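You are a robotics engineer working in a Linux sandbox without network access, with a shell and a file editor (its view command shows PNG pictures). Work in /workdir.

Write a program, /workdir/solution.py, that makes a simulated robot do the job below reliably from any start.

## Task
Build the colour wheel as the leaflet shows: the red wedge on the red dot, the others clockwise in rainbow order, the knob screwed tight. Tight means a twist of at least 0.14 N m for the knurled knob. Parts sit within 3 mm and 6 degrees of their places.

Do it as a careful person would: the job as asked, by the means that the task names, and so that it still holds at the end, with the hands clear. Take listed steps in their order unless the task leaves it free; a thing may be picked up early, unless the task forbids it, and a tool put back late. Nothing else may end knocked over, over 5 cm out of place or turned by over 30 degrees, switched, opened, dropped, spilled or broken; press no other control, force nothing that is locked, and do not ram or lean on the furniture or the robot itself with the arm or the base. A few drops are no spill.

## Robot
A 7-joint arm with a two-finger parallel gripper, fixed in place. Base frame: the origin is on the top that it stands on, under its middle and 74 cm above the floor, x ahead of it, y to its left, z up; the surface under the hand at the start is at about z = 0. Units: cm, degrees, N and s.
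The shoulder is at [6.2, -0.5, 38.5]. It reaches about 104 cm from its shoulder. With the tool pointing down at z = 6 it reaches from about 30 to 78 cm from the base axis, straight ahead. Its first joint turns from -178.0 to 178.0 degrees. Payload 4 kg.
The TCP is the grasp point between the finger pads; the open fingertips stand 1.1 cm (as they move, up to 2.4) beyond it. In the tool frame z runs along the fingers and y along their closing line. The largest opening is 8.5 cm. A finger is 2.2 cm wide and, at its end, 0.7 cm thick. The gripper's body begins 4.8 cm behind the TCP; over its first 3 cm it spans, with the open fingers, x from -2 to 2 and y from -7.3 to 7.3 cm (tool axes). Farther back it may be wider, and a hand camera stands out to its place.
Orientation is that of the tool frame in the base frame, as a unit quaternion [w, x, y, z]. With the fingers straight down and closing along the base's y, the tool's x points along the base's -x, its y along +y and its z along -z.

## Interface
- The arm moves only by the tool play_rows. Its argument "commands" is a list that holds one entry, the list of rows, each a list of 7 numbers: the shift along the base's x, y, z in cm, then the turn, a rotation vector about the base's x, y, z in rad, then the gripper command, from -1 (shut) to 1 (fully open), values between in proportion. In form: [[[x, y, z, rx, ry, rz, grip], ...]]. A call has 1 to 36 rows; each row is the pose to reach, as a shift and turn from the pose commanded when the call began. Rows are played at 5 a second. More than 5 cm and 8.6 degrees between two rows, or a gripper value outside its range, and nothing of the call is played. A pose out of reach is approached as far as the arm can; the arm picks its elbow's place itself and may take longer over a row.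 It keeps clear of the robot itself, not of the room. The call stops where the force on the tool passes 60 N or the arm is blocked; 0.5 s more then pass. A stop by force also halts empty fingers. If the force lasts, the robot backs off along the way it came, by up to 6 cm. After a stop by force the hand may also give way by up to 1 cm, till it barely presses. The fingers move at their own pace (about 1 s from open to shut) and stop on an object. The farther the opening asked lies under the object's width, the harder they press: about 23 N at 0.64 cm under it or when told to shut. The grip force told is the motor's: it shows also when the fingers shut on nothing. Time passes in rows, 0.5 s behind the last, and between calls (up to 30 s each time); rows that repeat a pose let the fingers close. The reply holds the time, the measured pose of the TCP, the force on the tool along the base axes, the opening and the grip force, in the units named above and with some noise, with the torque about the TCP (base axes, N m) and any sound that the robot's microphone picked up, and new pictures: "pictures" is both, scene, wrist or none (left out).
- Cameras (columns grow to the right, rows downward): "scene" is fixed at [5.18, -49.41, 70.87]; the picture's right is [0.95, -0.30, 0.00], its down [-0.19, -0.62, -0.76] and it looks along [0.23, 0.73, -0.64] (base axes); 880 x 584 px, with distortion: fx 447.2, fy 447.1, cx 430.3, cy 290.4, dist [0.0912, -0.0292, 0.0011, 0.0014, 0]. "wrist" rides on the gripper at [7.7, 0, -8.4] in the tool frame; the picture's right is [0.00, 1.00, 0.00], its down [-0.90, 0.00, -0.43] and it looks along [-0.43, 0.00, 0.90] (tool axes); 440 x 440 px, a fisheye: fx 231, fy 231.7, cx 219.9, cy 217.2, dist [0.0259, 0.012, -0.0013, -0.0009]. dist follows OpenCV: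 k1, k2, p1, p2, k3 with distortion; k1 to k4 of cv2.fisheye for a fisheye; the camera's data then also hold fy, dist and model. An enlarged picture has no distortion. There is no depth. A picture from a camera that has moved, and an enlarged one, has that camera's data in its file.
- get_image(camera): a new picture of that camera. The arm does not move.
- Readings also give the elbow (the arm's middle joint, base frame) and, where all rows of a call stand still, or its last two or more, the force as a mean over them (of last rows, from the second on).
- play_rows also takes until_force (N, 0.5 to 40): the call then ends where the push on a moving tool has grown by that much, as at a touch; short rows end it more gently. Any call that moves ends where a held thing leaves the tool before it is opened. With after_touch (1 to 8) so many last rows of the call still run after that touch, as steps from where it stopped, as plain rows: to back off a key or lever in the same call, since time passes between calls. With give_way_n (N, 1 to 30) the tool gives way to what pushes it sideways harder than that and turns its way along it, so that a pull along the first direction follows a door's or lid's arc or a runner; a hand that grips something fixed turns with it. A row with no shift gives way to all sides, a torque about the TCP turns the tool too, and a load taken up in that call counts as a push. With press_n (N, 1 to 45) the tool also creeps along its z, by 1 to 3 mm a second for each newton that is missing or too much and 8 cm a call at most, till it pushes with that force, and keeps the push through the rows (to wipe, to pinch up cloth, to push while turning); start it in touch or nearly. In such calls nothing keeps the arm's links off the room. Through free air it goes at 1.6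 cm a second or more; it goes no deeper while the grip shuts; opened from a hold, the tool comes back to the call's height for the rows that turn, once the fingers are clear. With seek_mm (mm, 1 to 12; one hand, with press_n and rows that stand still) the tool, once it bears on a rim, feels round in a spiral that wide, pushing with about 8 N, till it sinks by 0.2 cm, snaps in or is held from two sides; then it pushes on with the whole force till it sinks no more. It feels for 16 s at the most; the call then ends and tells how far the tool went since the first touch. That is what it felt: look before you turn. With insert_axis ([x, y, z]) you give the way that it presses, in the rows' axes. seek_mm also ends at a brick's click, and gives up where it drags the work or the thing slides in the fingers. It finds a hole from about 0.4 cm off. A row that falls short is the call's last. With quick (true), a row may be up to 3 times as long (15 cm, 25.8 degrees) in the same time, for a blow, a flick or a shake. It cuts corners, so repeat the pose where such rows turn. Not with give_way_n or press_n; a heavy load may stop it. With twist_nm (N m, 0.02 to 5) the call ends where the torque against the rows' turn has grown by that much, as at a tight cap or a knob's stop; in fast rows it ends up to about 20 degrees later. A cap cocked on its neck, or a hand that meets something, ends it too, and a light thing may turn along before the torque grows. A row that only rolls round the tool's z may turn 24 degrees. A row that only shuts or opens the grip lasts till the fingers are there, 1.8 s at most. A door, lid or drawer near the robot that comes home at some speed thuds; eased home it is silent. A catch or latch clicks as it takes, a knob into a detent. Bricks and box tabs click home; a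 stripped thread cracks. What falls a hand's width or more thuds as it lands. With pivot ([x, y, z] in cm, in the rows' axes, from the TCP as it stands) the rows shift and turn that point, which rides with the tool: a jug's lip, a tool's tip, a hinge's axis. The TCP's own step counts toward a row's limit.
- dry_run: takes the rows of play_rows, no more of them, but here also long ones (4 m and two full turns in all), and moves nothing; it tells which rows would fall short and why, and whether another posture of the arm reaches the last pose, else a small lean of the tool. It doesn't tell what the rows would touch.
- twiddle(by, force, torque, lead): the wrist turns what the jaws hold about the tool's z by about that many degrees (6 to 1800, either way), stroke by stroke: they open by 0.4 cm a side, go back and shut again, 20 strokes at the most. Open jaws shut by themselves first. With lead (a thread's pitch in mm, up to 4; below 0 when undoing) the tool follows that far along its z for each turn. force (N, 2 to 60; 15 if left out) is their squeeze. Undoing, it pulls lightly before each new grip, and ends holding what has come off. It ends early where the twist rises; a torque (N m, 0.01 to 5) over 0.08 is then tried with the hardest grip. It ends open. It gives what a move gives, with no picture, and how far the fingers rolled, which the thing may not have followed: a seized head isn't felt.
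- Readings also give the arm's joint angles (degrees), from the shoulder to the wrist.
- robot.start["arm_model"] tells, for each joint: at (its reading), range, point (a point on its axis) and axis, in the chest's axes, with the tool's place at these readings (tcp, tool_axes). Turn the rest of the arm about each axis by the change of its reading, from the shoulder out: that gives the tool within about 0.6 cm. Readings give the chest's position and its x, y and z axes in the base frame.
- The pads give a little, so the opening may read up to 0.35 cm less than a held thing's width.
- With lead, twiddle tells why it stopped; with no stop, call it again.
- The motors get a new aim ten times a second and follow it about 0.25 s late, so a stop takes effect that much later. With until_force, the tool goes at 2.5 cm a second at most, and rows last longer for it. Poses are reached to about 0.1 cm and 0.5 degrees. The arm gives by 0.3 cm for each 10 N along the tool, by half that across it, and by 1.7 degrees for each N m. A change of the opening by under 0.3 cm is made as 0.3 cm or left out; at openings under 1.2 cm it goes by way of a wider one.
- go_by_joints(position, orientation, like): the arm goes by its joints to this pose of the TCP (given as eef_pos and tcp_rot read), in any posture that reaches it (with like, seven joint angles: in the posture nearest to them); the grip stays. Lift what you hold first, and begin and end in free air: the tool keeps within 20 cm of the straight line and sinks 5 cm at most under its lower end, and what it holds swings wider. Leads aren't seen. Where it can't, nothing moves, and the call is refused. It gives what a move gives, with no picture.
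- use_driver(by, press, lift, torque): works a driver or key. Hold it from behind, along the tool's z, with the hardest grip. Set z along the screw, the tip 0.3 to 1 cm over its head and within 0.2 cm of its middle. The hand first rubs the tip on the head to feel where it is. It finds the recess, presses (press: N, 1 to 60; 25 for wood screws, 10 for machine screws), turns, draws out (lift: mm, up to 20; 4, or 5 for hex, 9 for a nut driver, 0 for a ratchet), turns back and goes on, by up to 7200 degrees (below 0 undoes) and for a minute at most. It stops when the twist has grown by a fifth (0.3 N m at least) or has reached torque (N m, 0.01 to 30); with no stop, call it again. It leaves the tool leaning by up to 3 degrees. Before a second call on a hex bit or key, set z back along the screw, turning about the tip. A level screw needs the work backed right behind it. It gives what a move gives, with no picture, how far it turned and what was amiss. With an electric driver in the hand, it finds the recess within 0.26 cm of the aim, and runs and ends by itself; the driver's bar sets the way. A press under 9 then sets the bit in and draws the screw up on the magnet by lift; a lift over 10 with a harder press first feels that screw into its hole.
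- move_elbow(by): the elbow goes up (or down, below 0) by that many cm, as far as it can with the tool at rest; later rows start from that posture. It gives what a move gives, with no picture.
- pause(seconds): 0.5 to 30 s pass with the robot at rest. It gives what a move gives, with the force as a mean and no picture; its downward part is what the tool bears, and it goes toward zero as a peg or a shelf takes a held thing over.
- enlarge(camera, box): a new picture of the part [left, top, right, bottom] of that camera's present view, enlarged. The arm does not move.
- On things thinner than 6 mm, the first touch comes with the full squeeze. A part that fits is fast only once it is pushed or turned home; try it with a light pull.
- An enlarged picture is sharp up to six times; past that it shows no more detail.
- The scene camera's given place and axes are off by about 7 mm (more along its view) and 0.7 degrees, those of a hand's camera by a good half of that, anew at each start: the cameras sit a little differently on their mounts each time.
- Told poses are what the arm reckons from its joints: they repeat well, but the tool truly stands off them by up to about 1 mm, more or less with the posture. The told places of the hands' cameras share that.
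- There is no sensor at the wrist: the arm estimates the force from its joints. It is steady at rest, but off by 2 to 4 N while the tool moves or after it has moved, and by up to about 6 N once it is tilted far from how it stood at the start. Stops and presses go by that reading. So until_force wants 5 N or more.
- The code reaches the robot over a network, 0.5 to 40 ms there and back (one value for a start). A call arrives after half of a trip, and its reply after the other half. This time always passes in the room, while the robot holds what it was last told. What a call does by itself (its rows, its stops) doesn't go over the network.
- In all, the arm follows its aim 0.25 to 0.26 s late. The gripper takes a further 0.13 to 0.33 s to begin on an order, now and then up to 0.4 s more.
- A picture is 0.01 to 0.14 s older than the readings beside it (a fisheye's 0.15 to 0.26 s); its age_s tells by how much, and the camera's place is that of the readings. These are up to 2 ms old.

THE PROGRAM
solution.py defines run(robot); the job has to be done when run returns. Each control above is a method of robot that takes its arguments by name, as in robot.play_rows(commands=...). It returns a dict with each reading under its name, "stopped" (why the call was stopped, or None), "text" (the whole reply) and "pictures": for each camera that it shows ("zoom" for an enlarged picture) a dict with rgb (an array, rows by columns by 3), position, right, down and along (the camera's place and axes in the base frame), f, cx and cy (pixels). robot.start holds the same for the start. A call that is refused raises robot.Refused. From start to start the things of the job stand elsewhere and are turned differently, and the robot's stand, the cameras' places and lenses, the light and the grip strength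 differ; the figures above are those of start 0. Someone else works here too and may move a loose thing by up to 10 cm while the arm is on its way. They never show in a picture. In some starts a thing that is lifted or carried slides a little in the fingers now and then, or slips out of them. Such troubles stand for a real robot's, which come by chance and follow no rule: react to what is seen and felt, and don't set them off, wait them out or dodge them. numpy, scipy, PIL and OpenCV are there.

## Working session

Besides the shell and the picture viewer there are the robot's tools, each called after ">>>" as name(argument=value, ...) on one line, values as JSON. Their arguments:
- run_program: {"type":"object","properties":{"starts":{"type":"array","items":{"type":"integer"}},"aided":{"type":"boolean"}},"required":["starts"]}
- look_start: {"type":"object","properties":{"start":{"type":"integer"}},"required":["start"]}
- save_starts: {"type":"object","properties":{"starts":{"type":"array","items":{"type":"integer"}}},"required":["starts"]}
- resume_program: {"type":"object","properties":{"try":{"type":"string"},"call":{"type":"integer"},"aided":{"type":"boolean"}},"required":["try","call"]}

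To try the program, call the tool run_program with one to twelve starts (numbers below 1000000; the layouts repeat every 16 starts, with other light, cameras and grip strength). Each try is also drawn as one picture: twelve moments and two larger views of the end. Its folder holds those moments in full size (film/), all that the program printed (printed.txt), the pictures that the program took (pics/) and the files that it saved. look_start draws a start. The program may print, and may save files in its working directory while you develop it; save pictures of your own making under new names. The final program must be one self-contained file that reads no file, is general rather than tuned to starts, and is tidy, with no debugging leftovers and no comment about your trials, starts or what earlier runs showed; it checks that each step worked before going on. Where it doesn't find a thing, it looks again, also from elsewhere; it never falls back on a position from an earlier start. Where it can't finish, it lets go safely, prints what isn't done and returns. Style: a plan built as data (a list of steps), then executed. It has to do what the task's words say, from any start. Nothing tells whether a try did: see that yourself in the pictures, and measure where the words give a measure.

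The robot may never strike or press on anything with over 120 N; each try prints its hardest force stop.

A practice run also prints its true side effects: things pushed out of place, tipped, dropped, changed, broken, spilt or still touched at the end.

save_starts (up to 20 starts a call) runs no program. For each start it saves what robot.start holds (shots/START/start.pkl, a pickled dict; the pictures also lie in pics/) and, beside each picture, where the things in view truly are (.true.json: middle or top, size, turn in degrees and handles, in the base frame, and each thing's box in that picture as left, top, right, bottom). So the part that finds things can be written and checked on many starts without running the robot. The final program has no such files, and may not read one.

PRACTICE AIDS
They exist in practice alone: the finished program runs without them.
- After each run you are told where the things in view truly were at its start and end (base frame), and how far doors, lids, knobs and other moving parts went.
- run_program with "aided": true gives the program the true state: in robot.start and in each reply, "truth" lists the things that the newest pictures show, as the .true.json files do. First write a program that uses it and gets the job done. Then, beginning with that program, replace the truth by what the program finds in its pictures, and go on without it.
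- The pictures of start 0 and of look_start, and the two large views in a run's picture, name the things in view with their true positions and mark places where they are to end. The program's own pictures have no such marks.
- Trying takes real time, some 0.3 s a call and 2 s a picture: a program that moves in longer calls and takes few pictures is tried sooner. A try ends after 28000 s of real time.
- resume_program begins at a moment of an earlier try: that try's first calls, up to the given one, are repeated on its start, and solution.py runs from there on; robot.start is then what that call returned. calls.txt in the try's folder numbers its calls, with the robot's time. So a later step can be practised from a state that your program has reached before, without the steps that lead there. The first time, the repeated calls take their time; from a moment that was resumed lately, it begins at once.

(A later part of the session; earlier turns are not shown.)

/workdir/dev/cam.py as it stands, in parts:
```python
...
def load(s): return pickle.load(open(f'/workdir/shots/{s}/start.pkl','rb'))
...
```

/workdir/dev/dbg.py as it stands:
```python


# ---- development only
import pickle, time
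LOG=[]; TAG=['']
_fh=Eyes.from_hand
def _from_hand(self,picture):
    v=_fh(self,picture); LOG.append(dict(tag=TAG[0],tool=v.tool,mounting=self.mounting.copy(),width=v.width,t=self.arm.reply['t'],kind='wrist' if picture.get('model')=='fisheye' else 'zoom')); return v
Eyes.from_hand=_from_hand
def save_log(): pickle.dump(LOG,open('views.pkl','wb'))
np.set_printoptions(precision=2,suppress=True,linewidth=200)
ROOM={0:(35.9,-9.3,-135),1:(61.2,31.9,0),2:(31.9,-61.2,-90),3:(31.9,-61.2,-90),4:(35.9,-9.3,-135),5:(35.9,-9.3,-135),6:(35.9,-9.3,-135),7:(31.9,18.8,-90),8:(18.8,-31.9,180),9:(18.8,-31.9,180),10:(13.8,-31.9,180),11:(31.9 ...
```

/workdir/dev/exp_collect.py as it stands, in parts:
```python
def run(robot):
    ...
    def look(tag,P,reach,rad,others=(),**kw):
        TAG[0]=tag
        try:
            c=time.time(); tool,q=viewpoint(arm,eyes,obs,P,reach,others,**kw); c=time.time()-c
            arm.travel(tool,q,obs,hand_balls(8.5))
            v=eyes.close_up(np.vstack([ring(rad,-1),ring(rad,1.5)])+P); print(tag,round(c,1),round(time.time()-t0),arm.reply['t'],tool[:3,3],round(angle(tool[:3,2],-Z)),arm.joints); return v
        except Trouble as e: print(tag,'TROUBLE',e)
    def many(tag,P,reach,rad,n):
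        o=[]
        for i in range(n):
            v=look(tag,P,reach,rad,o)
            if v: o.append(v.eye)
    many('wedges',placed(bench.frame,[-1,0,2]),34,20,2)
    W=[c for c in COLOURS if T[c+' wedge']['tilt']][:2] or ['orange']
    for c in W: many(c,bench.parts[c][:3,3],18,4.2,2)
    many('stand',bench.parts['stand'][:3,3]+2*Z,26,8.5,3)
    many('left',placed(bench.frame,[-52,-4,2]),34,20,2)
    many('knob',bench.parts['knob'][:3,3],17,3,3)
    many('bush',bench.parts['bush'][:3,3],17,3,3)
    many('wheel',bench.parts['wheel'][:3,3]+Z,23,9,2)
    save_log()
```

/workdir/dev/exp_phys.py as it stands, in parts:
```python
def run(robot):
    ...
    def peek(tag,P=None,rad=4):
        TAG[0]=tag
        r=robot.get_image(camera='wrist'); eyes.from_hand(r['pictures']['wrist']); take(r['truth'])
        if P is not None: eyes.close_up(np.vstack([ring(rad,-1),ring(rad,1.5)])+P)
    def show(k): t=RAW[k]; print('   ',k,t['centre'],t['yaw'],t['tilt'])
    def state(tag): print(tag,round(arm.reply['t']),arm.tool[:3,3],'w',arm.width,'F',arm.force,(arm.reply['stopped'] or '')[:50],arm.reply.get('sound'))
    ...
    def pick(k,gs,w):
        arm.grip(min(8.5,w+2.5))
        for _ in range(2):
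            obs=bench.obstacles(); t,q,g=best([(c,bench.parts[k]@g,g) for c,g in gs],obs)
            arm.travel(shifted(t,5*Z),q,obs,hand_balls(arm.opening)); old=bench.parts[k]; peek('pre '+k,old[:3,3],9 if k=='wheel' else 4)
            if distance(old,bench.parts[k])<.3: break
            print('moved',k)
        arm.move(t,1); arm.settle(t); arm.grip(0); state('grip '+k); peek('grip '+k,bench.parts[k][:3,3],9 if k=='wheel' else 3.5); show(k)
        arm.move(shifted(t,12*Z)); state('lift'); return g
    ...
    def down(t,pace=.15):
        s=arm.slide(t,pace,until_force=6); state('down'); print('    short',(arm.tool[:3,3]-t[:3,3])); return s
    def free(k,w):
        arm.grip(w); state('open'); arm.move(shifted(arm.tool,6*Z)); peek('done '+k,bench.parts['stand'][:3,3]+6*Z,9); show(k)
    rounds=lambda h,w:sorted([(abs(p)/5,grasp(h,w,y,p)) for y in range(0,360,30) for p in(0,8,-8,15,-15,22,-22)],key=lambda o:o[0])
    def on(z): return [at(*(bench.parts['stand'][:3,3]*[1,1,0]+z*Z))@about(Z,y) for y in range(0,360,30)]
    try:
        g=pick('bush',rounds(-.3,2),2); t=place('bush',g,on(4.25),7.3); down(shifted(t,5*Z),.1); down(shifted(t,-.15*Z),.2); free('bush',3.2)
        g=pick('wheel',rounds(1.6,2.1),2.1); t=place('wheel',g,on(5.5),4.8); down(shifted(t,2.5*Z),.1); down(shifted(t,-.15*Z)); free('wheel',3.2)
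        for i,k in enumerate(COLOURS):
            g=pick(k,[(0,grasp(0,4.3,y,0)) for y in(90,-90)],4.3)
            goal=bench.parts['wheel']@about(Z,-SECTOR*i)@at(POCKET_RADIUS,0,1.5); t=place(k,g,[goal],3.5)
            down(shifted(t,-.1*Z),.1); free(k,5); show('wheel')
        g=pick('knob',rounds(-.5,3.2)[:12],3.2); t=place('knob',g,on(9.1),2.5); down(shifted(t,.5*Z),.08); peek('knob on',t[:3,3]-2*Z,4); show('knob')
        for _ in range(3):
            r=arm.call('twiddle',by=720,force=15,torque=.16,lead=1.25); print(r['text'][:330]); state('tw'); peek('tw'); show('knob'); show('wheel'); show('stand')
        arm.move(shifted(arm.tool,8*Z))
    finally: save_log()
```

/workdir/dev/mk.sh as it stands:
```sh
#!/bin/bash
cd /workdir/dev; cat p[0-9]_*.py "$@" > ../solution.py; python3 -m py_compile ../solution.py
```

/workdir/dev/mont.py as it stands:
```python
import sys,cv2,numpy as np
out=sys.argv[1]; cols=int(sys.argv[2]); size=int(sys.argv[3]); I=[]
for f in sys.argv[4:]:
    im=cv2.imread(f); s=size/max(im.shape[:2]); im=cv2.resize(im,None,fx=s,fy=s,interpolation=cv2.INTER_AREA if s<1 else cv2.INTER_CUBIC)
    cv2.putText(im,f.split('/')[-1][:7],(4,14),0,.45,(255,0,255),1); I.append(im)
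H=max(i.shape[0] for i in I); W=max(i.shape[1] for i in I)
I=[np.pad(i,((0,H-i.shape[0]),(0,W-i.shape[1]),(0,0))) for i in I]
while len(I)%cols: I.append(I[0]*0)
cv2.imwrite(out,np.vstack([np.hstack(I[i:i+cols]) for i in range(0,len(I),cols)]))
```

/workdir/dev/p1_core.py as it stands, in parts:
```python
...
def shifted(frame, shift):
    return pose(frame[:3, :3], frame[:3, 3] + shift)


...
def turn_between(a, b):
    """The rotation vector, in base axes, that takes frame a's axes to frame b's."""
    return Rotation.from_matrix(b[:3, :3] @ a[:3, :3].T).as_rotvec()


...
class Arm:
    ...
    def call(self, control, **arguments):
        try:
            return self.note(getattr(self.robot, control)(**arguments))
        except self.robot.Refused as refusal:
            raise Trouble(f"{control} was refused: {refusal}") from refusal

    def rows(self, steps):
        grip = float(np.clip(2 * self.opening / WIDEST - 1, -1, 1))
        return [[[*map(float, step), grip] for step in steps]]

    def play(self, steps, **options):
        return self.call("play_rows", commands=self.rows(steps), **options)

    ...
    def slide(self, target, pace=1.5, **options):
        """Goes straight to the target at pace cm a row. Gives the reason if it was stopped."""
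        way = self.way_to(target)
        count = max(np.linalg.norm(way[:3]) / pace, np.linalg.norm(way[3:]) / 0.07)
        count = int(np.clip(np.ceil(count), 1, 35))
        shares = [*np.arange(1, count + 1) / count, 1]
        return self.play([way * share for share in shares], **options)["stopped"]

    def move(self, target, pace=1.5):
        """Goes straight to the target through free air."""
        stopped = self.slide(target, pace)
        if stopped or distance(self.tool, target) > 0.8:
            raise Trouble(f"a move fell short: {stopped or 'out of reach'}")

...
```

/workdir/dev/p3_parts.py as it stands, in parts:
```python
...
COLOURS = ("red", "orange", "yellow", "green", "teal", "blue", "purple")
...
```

>>> run_program(starts=[7], aided=true)

```text
start 7: the program crashed; ended at 153 s after 116 calls; force stops 0; side effects: nd yellow is still touched; picture: runs/011_start7/film.png
truly, at the start (base frame, cm): spindle stand middle [33.1, 45.5, 4.6], turned -10.0 degrees; brass bush middle [13.8, 69.5, 1.3], turned 139.0 degrees; pocket wheel middle [35.9, 68.8, 2.5], turned -40.0 degrees; red wedge middle [36.5, 11.3, 2.2], turned -82.0 degrees; orange wedge middle [28.1, 29.8, 2.2], turned -32.0 degrees; yellow wedge middle [44.3, 9.0, 2.2], turned -23.0 degrees; green wedge middle [23.2, 18.8, 2.2], turned -95.0 degrees; teal wedge middle [39.3, 27.5, 2.2], turned -136.0 degrees; blue wedge middle [27.5, 11.3, 2.2], turned -99.0 degrees; purple wedge middle [32.0, 18.8, 2.2], turned -87.0 degrees; knurled knob middle [20.0, 62.7, 2.2], turned -146.0 degrees
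truly, at the end (base frame, cm): spindle stand middle [33.1, 45.5, 4.6], turned -10.0 degrees; pocket wheel middle [33.1, 45.5, 6.8], turned 0.0 degrees; red wedge middle [33.1, 50.7, 6.9], turned 0.0 degrees; orange wedge middle [37.1, 48.8, 6.9], turned -51.0 degrees; yellow wedge middle [44.2, 9.3, 13.2], turned -23.0 degrees; green wedge middle [23.2, 18.8, 2.2], turned -95.0 degrees; teal wedge middle [39.3, 27.5, 2.2], turned -136.0 degrees; blue wedge middle [27.5, 11.3, 2.2], turned -99.0 degrees; purple wedge middle [32.0, 18.8, 2.2], turned -87.0 degrees; knurled knob middle [20.0, 62.7, 2.2], turned -146.0 degrees; rag tub middle [39.9, -5.0, 3.5], turned -90.0 degrees; wedge board middle [32.0, 18.8, 0.6], turned -90.0 degrees; polishing cloth middle [37.9, -8.7, 3.3], its own corners [[36.3, 2.7, 0.5], [41.8, -6.1, 0.5], [45.3, -15.3, -3.2], [29.2, -7.0, 1.0]], 18% lying open; colour wheel leaflet middle [58.5, 44.8, 13.3], turned -90.0 degrees
 11.6] 60.0 0
    want [33.1  45.5  11.55] 60
down 26 [33.02 45.47 11.35] w 1.88 F [ 1.5  0.2 -0.5]  None
    short [-0.08 -0.03 -0.04]
down 32 [33.06 45.48  6.42] w 1.88 F [-1.3 -2.7  2.1]  None
    short [-0.04 -0.02  0.18]
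open 34 [33.05 45.47  6.42] w 3.24 F [ 1.5  0.3 -0.7]  None
    bush [33.1, 45.5, 4.3] 60.0 0
grip wheel 47 [35.79 68.44  5.25] w 2.08 F [0.5 1.  1.1]  None
    wheel [35.9, 68.8, 2.5] -40.0 0
lift 50 [35.83 68.5  17.16] w 2.08 F [ 0.9  2.  -2.3]  None
    wheel [33.2, 45.5, 11.5] 0.0 0
    want [33.1 45.5 10.3] 0
down 64 [33.2  45.2  12.11] w 2.08 F [ 1.9  0.5 -2.1]  None
    short [-0.07 -0.01  0.1 ]
down 68 [33.2  45.21  9.58] w 2.08 F [ 0.   0.  -0.8] stopped in row 19: the force on the tool changed b None
    short [-0.07  0.    0.22]
open 70 [33.29 45.26  9.57] w 3.24 F [ 1.4  1.2 -0.2]  None
    wheel [33.1, 45.5, 6.8] 0.0 0
grip red 86 [36.51 11.28  4.33] w 4.28 F [ 0.7 -1.6 -1.6]  None
    red [36.6, 11.3, 2.2] -82.0 0
lift 88 [36.44 11.29 16.39] w 4.28 F [ 1.2  2.1 -1.5]  None
    red [33.1, 50.6, 10.6] 0.0 0
    want [33.1  50.65 10.5 ] 0
down 105 [33.12 50.67  9.15] w 4.28 F [ 0.1  0.7 -3.1]  None
    short [0.02 0.02 0.04]
open 107 [33.12 50.67  9.15] w 5.0 F [ 0.1  0.8 -2.8]  None
    red [33.2, 50.7, 6.9] 0.0 0
    wheel [33.1, 45.5, 6.8] 0.0 0
grip orange 120 [28.15 29.9   4.42] w 4.28 F [ 1.2  0.5 -3.3]  None
    orange [28.1, 30.0, 2.2] -32.0 1
lift 123 [28.11 29.74 16.44] w 4.28 F [ 0.3  0.3 -0.2]  None
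    orange [37.1, 48.8, 10.5] -52.0 1
    want [37.13 48.71 10.5 ] -51
down 135 [37.12 48.67  9.09] w 4.28 F [ 1.2 -1.4 -1.5]  None
    short [-0.01 -0.04 -0.02]
open 137 [37.12 48.7   9.12] w 5.0 F [ 0.5 -1.8  0. ]  None
    orange [37.1, 48.8, 6.9] -51.0 0
    wheel [33.1, 45.5, 6.8] 0.0 0
grip yellow 151 [44.14  8.64  4.65] w 4.28 F [-1.1 -1.4 18.6]  None
    yellow [44.1, 8.7, 2.2] -24.0 0
Traceback (most recent call last):
  File "solution.py", line 554, in run
    g=pick(k,[(0,grasp(0,4.3,y,0)) for y in(90,-90)],4.3)
  File "solution.py", line 538, in pick
    arm.move(shifted(t,12*Z)); state('lift'); return g
    ~~~~~~~~^^^^^^^^^^^^^^^^^
  File "solution.py", line 269, in move
    raise Trouble(f"a move fell short: {stopped or 'out of reach'}")
<run_path>.Trouble: a move fell short: out of reach
```

```bash
cd /workdir; python3 dev/mont.py pics/m.png 6 300 runs/011_start7/pics/*_zoom.png; python3 -c "
import pickle;print([l['tag'] for l in pickle.load(open('runs/011_start7/views.pkl','rb')) if l['kind']=='zoom'])"
```

```text
['pre bush', 'grip bush', 'over bush', 'held bush', 'done bush', 'pre wheel', 'grip wheel', 'over wheel', 'held wheel', 'done wheel', 'pre red', 'grip red', 'over red', 'held red', 'done red', 'pre orange', 'grip orange', 'over orange', 'held orange', 'done orange', 'pre yellow', 'grip yellow']
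```

View /workdir/pics/m.png

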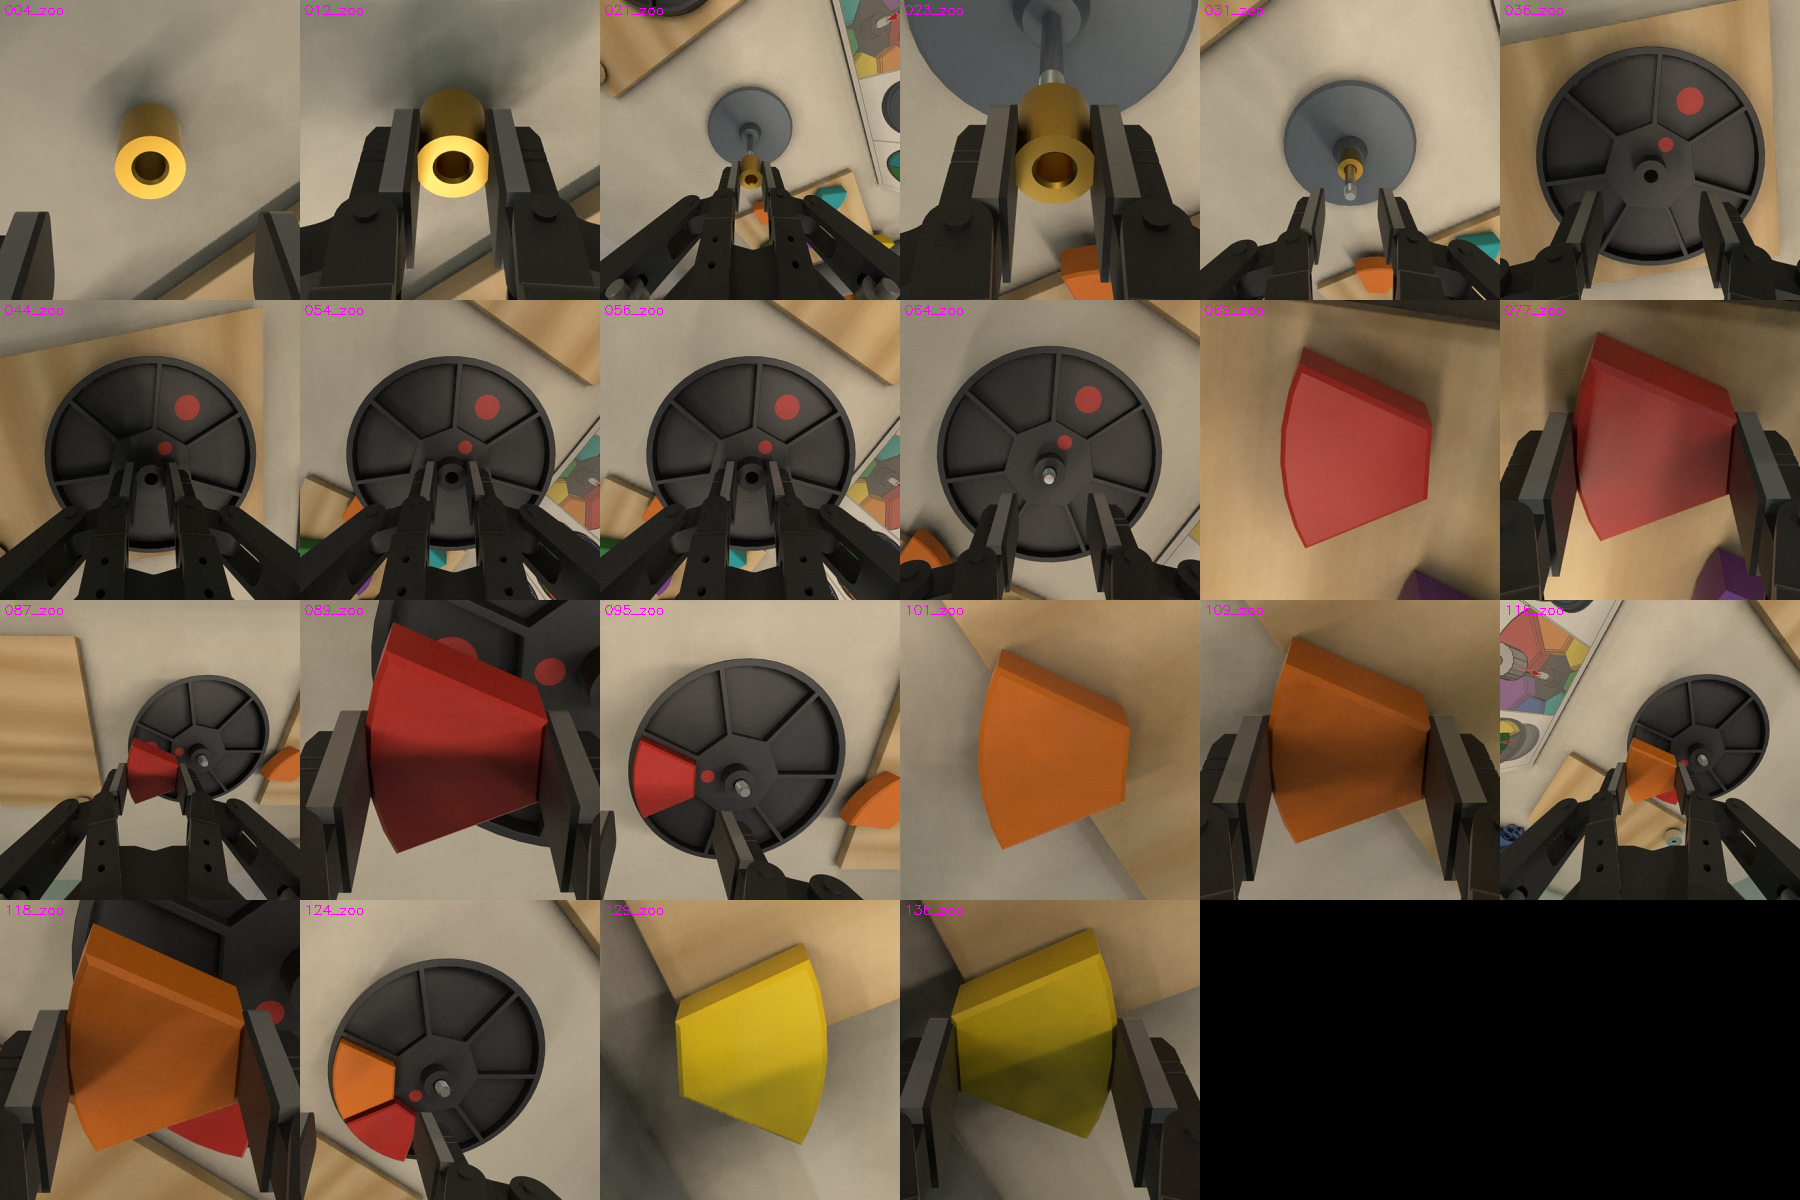

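```bash
cd /workdir/dev; python3 - <<'E'
s=open('exp_phys.py').read()
s=s.replace("for i,k in enumerate(COLOURS):","for i,k in enumerate(COLOURS[:0]):")
s=s.replace("""        s=arm.slide(t,pace,until_force=6); state('down'); print('    short',(arm.tool[:3,3]-t[:3,3])); return s""",
"""        d=t[2,3]-arm.tool[2,3]; n=int(min(35,abs(d)/pace+1)); print('    before',(arm.tool[:3,3]-t[:3,3]),np.degrees(turn_between(t,arm.tool)))
        r=arm.play([np.r_[0,0,d*(i+1)/n,0,0,0] for i in range(n)],until_force=6); print('    short',(arm.tool[:3,3]-t[:3,3]),np.degrees(turn_between(t,arm.tool)),arm.force,r['stopped'])""")
s=s.replace("state('grip '+k); ","").replace("; state('lift')","").replace(" state('open');","").replace("bench.parts[k][:3,3],9 if k=='wheel' else 3.5); show(k)","bench.parts[k][:3,3],9 if k=='wheel' else 3.5)")
s=s.replace("for _ in range(3):\n            r=arm.call('twiddle'","for _ in range(2):\n            r=arm.call('twiddle'").replace("r['text'][:330]","r['text'][:520]")
s=s.replace("arm.move(shifted(arm.tool,8*Z))","print(arm.robot.dry_run(commands=arm.rows([np.r_[0,0,8,0,0,0]]))['text']); arm.move(shifted(arm.tool,8*Z)); peek('end',bench.parts['knob'][:3,3],3)")
open('exp_phys.py','w').write(s)
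E
./mk.sh dbg.py exp_phys.py
```

```text
(no output)
```

>>> run_program(starts=[14], aided=true)

```text
start 14: the program ran to its end; ended at 225 s after 85 calls; force stops 0; side effects: none; picture: runs/012_start14/film.png
truly, at the start (base frame, cm): spindle stand middle [34.0, 45.2, 4.6], turned -160.0 degrees; brass bush middle [17.6, 79.4, 1.3], turned 120.0 degrees; pocket wheel middle [31.5, 73.1, 2.5], turned -175.0 degrees; red wedge middle [36.5, 11.3, 2.2], turned -82.0 degrees; orange wedge middle [29.6, 29.5, 2.2], turned -179.0 degrees; yellow wedge middle [43.3, 20.9, 2.2], turned 74.0 degrees; green wedge middle [21.6, 23.1, 2.2], turned 167.0 degrees; teal wedge middle [36.5, 26.3, 2.2], turned -80.0 degrees; blue wedge middle [27.5, 11.3, 2.2], turned -99.0 degrees; purple wedge middle [31.9, 18.8, 2.2], turned -87.0 degrees; knurled knob middle [19.5, 64.4, 2.2], turned 65.0 degrees
truly, at the end (base frame, cm): spindle stand middle [34.0, 45.2, 4.6], turned -160.0 degrees; pocket wheel middle [34.0, 45.2, 6.8], turned 120.0 degrees; red wedge middle [36.5, 11.3, 2.2], turned -82.0 degrees; orange wedge middle [29.6, 29.5, 2.2], turned -179.0 degrees; yellow wedge middle [43.3, 20.9, 2.2], turned 74.0 degrees; green wedge middle [21.6, 23.1, 2.2], turned 167.0 degrees; teal wedge middle [36.5, 26.3, 2.2], turned -80.0 degrees; blue wedge middle [27.5, 11.3, 2.2], turned -99.0 degrees; purple wedge middle [31.9, 18.8, 2.2], turned -87.0 degrees; knurled knob middle [34.0, 45.2, 9.4], turned 31.0 degrees; colour wheel leaflet middle [57.9, 43.9, 13.3], turned -90.0 degrees; wheel board middle [31.9, 68.7, 0.6], turned -90.0 degrees; wedge board middle [32.0, 18.8, 0.6], turned -90.0 degrees
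  45.2  11.55] -240
    before [-0.01  0.08  2.32] [ 0.12 -0.13 -0.26]
    short [-0.01 -0.02  0.  ] [ 0.11 -0.14 -0.18] [-0.1 -1.  -0.9] None
    before [-0.01 -0.02  5.15] [ 0.11 -0.14 -0.18]
    short [-0.02 -0.02  0.16] [ 0.11 -0.14 -0.18] [ 0.  -2.1 -1.6] stopped in row 26: the force on the tool changed by as much as was asked; the commanded pose now lies on the row's line, as far along as the tool got
    bush [34.0, 45.2, 4.3] 122.0 0
    wheel [34.0, 45.2, 11.6] 120.0 0
    want [34.  45.2 10.3] -240
    before [0.01 0.   2.32] [0.33 0.09 0.14]
    short [0.06 0.03 0.06] [0.33 0.09 0.14] [ 1.1 -0.3 -2.1] None
    before [0.06 0.03 2.71] [0.33 0.09 0.14]
    short [ 0.04 -0.01  0.13] [0.33 0.09 0.14] [ 0.2 -1.   0.1] stopped in row 19: the force on the tool changed by as much as was asked; the commanded pose now lies on the row's line, as far along as the tool got
    wheel [34.0, 45.2, 6.8] 120.0 0
    knob [33.9, 45.3, 11.7] 30.0 0
    want [34.  45.2 11.6] 30
    before [ 0.02 -0.02  2.07] [ 0.26 -0.02 -0.1 ]
    short [ 0.04 -0.08  0.34] [ 0.26 -0.02 -0.1 ] [ 0.7 -2.8 -1. ] stopped in row 25: the force on the tool changed by as much as was asked; the commanded pose now lies on the row's line, as far along as the tool got
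    knob [34.0, 45.2, 9.9] 29.0 0
t: 160.8
eef_pos: [33.97, 45.28, 11.54]
tcp_rot: [0.006, 0.866, -0.5, 0.002]
wrist_force: [-0.2, -0.5, 0.5]
mean force: [-0.24, -0.38, 0.56]
wrist_torque: [0.27, 0.0, 0.08]
grip_width: 4.79
finger_force: 0.1
joint angles: [67.8, 50.5, 16.3, 87.7, -17.6, 45.0, -104.5]
elbow: [18.8, 29.99, 65.09]
chest position: [-0.0, -0.01, 38.49]
chest axes: [[1.0, 0.0, 0.0], [0.0, 1.0, 0.0], [0.0, 0.0, 1.0]]
fingers rolled: 720.0
strokes: 5
tw 161 [33.97 45.28 11.54] w 4.79 F [-0.2 -0.5  0.5]  None
    knob [34.0, 45.2, 9.7] 30.0 0
    wheel [34.0, 45.2, 6.8] 120.0 0
    stand [34.0, 45.2, 4.6] -160.0 0
t: 222.7
eef_pos: [34.0, 45.25, 11.28]
tcp_rot: [0.009, 0.866, -0.501, -0.001]
wrist_force: [1.4, 0.6, -1.4]
mean force: [1.49, 0.29, -1.39]
wrist_torque: [-0.1, 0.26, 0.06]
grip_width: 4.79
finger_force: 0.1
joint angles: [69.0, 51.3, 18.8, 87.3, -20.6, 46.0, -102.1]
elbow: [18.41, 30.6, 64.6]
chest position: [-0.0, -0.01, 38.49]
chest axes: [[1.0, 0.0, 0.0], [0.0, 1.0, 0.0], [0.0, 0.0, 1.0]]
fingers rolled: 720.0
strokes: 5
tw 223 [34.   45.25 11.28] w 4.79 F [ 1.4  0.6 -1.4]  None
    knob [34.0, 45.2, 9.4] 31.0 0
    wheel [34.0, 45.2, 6.8] 120.0 0
    stand [34.0, 45.2, 4.6] -160.0 0
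every row is in reach
```

```bash
cd /workdir; tail -6 runs/012_start14/calls.txt; cat > solution.py <<'E'
def run(robot):
    def peek():
        r=robot.get_image(camera='wrist')
        print([(t['name'],t['centre'],t['yaw']) for t in r['truth'] if any(k in t['name'] for k in('knob','pocket','spindle'))])
    def tw(**k):
        r=robot.twiddle(**k); print({a:r[a] for a in r if a not in('pictures','text','truth','elbow','chest position','chest axes','joint angles')}); print(r['text'].split('chest axes')[1][50:]); peek()
    tw(by=1800,force=15,torque=.18,lead=1.25)
    tw(by=180,force=15,torque=.2,lead=1.25)
    tw(by=90,force=40,torque=.2)
E
```

```text
80 222.7 s twiddle
81 222.7 s get_image
82 222.7 s dry_run
83 224.6 s play_rows
84 224.6 s get_image
85 224.7 s enlarge
```

>>> resume_program(try="runs/012_start14", call=81, aided=true)

```text
start 14: the program ran to its end; ended at 318 s after 6 calls; force stops 0; side effects: none; picture: runs/013_start14/film.png
truly, at the start (base frame, cm): spindle stand middle [34.0, 45.2, 4.6], turned -160.0 degrees; brass bush middle [17.6, 79.4, 1.3], turned 120.0 degrees; pocket wheel middle [31.5, 73.1, 2.5], turned -175.0 degrees; red wedge middle [36.5, 11.3, 2.2], turned -82.0 degrees; orange wedge middle [29.6, 29.5, 2.2], turned -179.0 degrees; yellow wedge middle [43.3, 20.9, 2.2], turned 74.0 degrees; green wedge middle [21.6, 23.1, 2.2], turned 167.0 degrees; teal wedge middle [36.5, 26.3, 2.2], turned -80.0 degrees; blue wedge middle [27.5, 11.3, 2.2], turned -99.0 degrees; purple wedge middle [31.9, 18.8, 2.2], turned -87.0 degrees; knurled knob middle [19.5, 64.4, 2.2], turned 65.0 degrees
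truly, at the end (base frame, cm): spindle stand middle [34.0, 45.2, 4.6], turned -160.0 degrees; pocket wheel middle [34.0, 45.3, 6.8], turned 120.0 degrees; red wedge middle [36.5, 11.3, 2.2], turned -82.0 degrees; orange wedge middle [29.6, 29.5, 2.2], turned -179.0 degrees; yellow wedge middle [43.3, 20.9, 2.2], turned 74.0 degrees; green wedge middle [21.6, 23.1, 2.2], turned 167.0 degrees; teal wedge middle [36.5, 26.3, 2.2], turned -80.0 degrees; blue wedge middle [27.5, 11.3, 2.2], turned -99.0 degrees; purple wedge middle [31.9, 18.8, 2.2], turned -87.0 degrees; knurled knob middle [34.0, 45.2, 9.2], turned 33.0 degrees; colour wheel leaflet middle [57.9, 43.9, 13.3], turned -90.0 degrees; wheel board middle [31.9, 68.7, 0.6], turned -90.0 degrees; wedge board middle [32.0, 18.8, 0.6], turned -90.0 degrees
{'stopped': 'the twist at the wrist rose to the torque asked for', 't': 292.8, 'eef_pos': [33.95, 45.27, 11.08], 'tcp_rot': [0.008, 1.0, -0.024, -0.007], 'wrist_force': [-0.2, 0.1, -2.2], 'mean force': [-0.21, 0.13, -2.31], 'wrist_torque': [0.11, -0.06, 0.03], 'grip_width': 4.79, 'finger_force': 0.1, 'fingers rolled': 710.0, 'strokes': 6}
0]]
fingers rolled: 710.0
strokes: 6
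stopped: the twist at the wrist rose to the torque asked for
[('spindle stand', [34.0, 45.2, 4.6], -160.0), ('pocket wheel', [34.0, 45.3, 6.8], 120.0), ('knurled knob', [34.0, 45.2, 9.2], 40.0)]
{'stopped': 'the twist at the wrist rose to the torque asked for', 't': 305.2, 'eef_pos': [33.92, 45.26, 11.08], 'tcp_rot': [0.004, 0.998, -0.068, -0.007], 'wrist_force': [1.2, 0.5, -1.7], 'mean force': [1.13, 0.38, -1.51], 'wrist_torque': [0.05, 0.22, -0.01], 'grip_width': 4.72, 'finger_force': 0.1, 'fingers rolled': 2.0, 'strokes': 2}
0]]
fingers rolled: 2.0
strokes: 2
stopped: the twist at the wrist rose to the torque asked for
[('spindle stand', [34.0, 45.2, 4.6], -160.0), ('pocket wheel', [34.0, 45.3, 6.8], 120.0), ('knurled knob', [34.0, 45.2, 9.2], 35.0)]
{'stopped': 'the twist at the wrist rose to the torque asked for', 't': 318.1, 'eef_pos': [33.9, 45.26, 11.07], 'tcp_rot': [0.003, 0.996, -0.086, -0.007], 'wrist_force': [-0.1, 0.7, -0.5], 'mean force': [-0.17, 0.83, -0.4], 'wrist_torque': [0.05, 0.03, -0.02], 'grip_width': 4.72, 'finger_force': 0.0, 'fingers rolled': 2.0, 'strokes': 2}
0]]
fingers rolled: 2.0
strokes: 2
stopped: the twist at the wrist rose to the torque asked for
[('spindle stand', [34.0, 45.2, 4.6], -160.0), ('pocket wheel', [34.0, 45.3, 6.8], 120.0), ('knurled knob', [34.0, 45.2, 9.2], 33.0)]
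```

```bash
cd /workdir; cat > solution.py <<'E'
def run(robot):
    def peek():
        r=robot.get_image(camera='wrist')
        return [(t['centre'][2],t['yaw']) for t in r['truth'] if any(k in t['name'] for k in('knob','pocket','spindle'))]
    def tw(**k):
        r=robot.twiddle(**k); print(k['torque'],r['fingers rolled'],r['strokes'],r['stopped'],r.get('sound'),peek())
    tw(by=1800,force=15,torque=.14,lead=1.25)
    for q in(.14,.18,.22,.26,.3,.35,.4,.5,.7,1): tw(by=60,force=40,torque=q,lead=1.25)
E
```

```text
(no output)
```

>>> resume_program(try="runs/012_start14", call=81, aided=true)

```text
start 14: the program ran to its end; ended at 432 s after 22 calls; force stops 0; side effects: none; picture: runs/014_start14/film.png
truly, at the start (base frame, cm): spindle stand middle [34.0, 45.2, 4.6], turned -160.0 degrees; brass bush middle [17.6, 79.4, 1.3], turned 120.0 degrees; pocket wheel middle [31.5, 73.1, 2.5], turned -175.0 degrees; red wedge middle [36.5, 11.3, 2.2], turned -82.0 degrees; orange wedge middle [29.6, 29.5, 2.2], turned -179.0 degrees; yellow wedge middle [43.3, 20.9, 2.2], turned 74.0 degrees; green wedge middle [21.6, 23.1, 2.2], turned 167.0 degrees; teal wedge middle [36.5, 26.3, 2.2], turned -80.0 degrees; blue wedge middle [27.5, 11.3, 2.2], turned -99.0 degrees; purple wedge middle [31.9, 18.8, 2.2], turned -87.0 degrees; knurled knob middle [19.5, 64.4, 2.2], turned 65.0 degrees
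truly, at the end (base frame, cm): spindle stand middle [34.2, 45.5, 4.6], turned -72.0 degrees; pocket wheel middle [34.2, 45.5, 6.8], turned -136.0 degrees; red wedge middle [36.5, 11.3, 2.2], turned -82.0 degrees; orange wedge middle [29.6, 29.5, 2.2], turned -179.0 degrees; yellow wedge middle [43.3, 20.9, 2.2], turned 74.0 degrees; green wedge middle [21.6, 23.1, 2.2], turned 167.0 degrees; teal wedge middle [36.5, 26.3, 2.2], turned -80.0 degrees; blue wedge middle [27.5, 11.3, 2.2], turned -99.0 degrees; purple wedge middle [31.9, 18.8, 2.2], turned -87.0 degrees; knurled knob middle [34.2, 45.5, 9.2], turned 117.0 degrees; colour wheel leaflet middle [57.9, 43.9, 13.3], turned -90.0 degrees; wheel board middle [31.9, 68.7, 0.6], turned -90.0 degrees; wedge board middle [32.0, 18.8, 0.6], turned -90.0 degrees
0.14 710.0 6 the twist at the wrist rose to the torque asked for None [(4.6, -160.0), (6.8, 120.0), (9.2, 41.0)]
0.14 2.0 2 the twist at the wrist rose to the torque asked for None [(4.6, -160.0), (6.8, 120.0), (9.2, 39.0)]
0.18 2.0 2 the twist at the wrist rose to the torque asked for None [(4.6, -160.0), (6.8, 120.0), (9.2, 39.0)]
0.22 2.0 2 the twist at the wrist rose to the torque asked for None [(4.6, -160.0), (6.8, 120.0), (9.2, 34.0)]
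0.26 2.0 2 the twist at the wrist rose to the torque asked for None [(4.6, -165.0), (6.8, 116.0), (9.2, 27.0)]
0.3 2.0 2 the twist at the wrist rose to the torque asked for None [(4.6, -173.0), (6.8, 108.0), (9.2, 17.0)]
0.35 60.0 2 None None [(4.6, 130.0), (6.8, 55.0), (9.2, -41.0)]
0.4 60.0 2 None None [(4.6, 73.0), (6.8, -1.0), (9.2, -98.0)]
0.5 60.0 2 None None [(4.6, 18.0), (6.8, -52.0), (9.2, -153.0)]
0.7 60.0 1 None None [(4.6, -17.0), (6.8, -85.0), (9.2, 172.0)]
1 60.0 1 None None [(4.6, -72.0), (6.8, -136.0), (9.2, 117.0)]
```

```bash
cd /workdir; cat > dev/sel.py <<'E'
import sys,glob,pickle
for run in sys.argv[2:]:
    L=pickle.load(open(f'/workdir/runs/{run}/views.pkl','rb')); F=sorted(f for f in glob.glob(f'/workdir/runs/{run}/pics/*.png') if ('zoom' in f or 'wrist' in f) and '/000_' not in f)
    for l,f in zip(L,F):
        if any(l['tag'].startswith(t) for t in sys.argv[1].split(',')) and l['kind']=='zoom': print(f)
E
python3 dev/mont.py pics/m.png 8 230 $(python3 dev/sel.py left,knob,bush 009_start2 009_start5 009_start13)
```

```text
(no output)
```

View /workdir/pics/m.png

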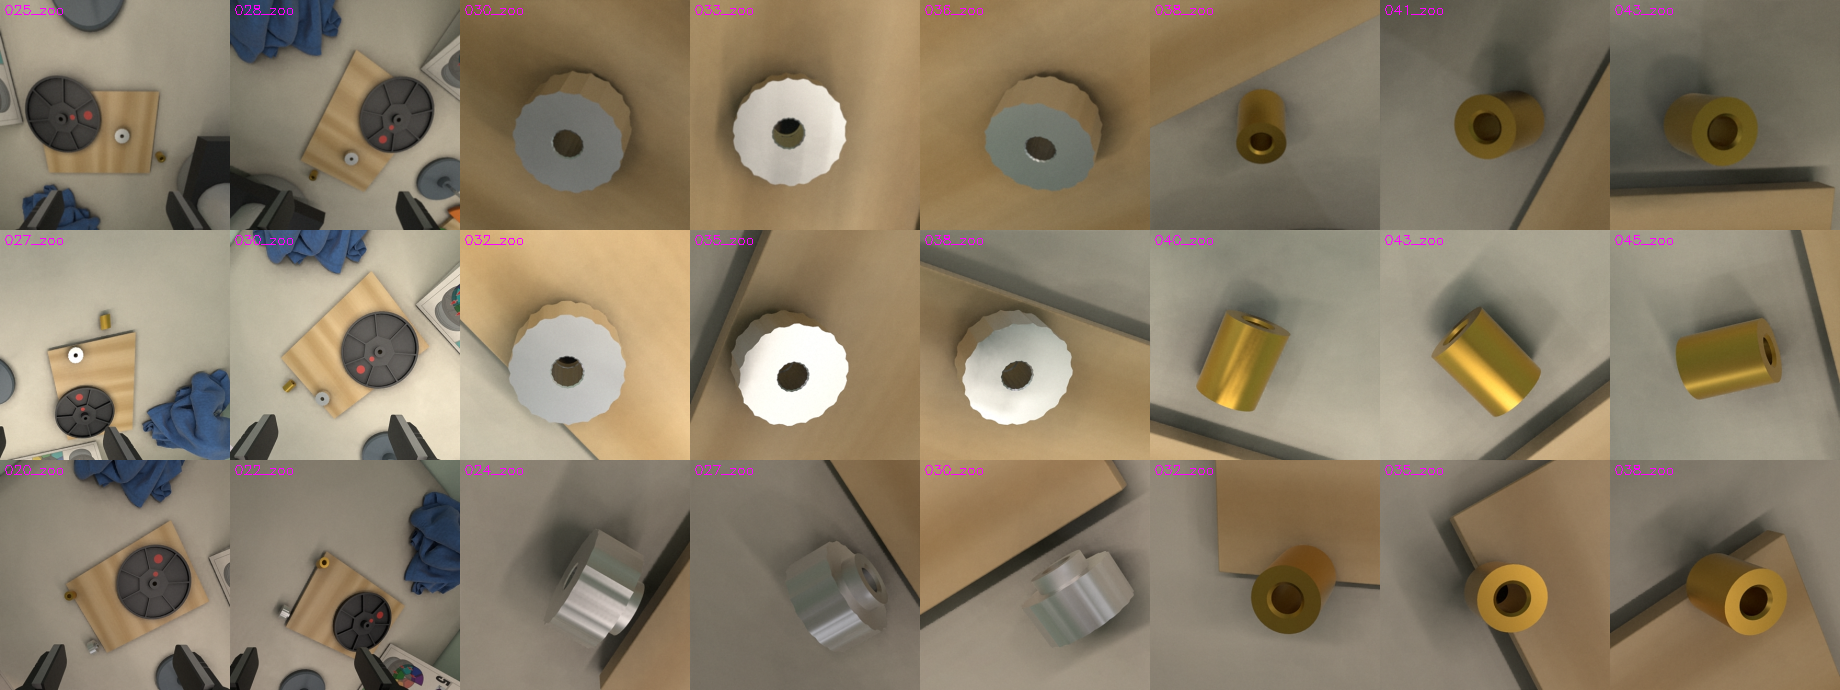

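```bash
cd /workdir/dev; python3 - <<'E'
s=open('exp_collect.py').read()
a=s.index("; print(tag,round(c,1)"); b=s.index("; return v",a)
s=s[:a]+s[b:]
s=s.replace("print(tag,'TROUBLE',e)","print(tag,'TROUBLE',str(e)[:60],arm.tool[:3,3],arm.joints)").replace("17,3,3)\n    many('wheel'","17,3,2)\n    many('wheel'").replace(",23,9,2)",",23,9,1)")
s=s.replace("    save_log()","    pickle.dump(robot.get_image(camera='scene')['truth'],open('truth.pkl','wb')); save_log()")
open('exp_collect.py','w').write(s)
E
./mk.sh dbg.py exp_collect.py
```

```text
(no output)
```

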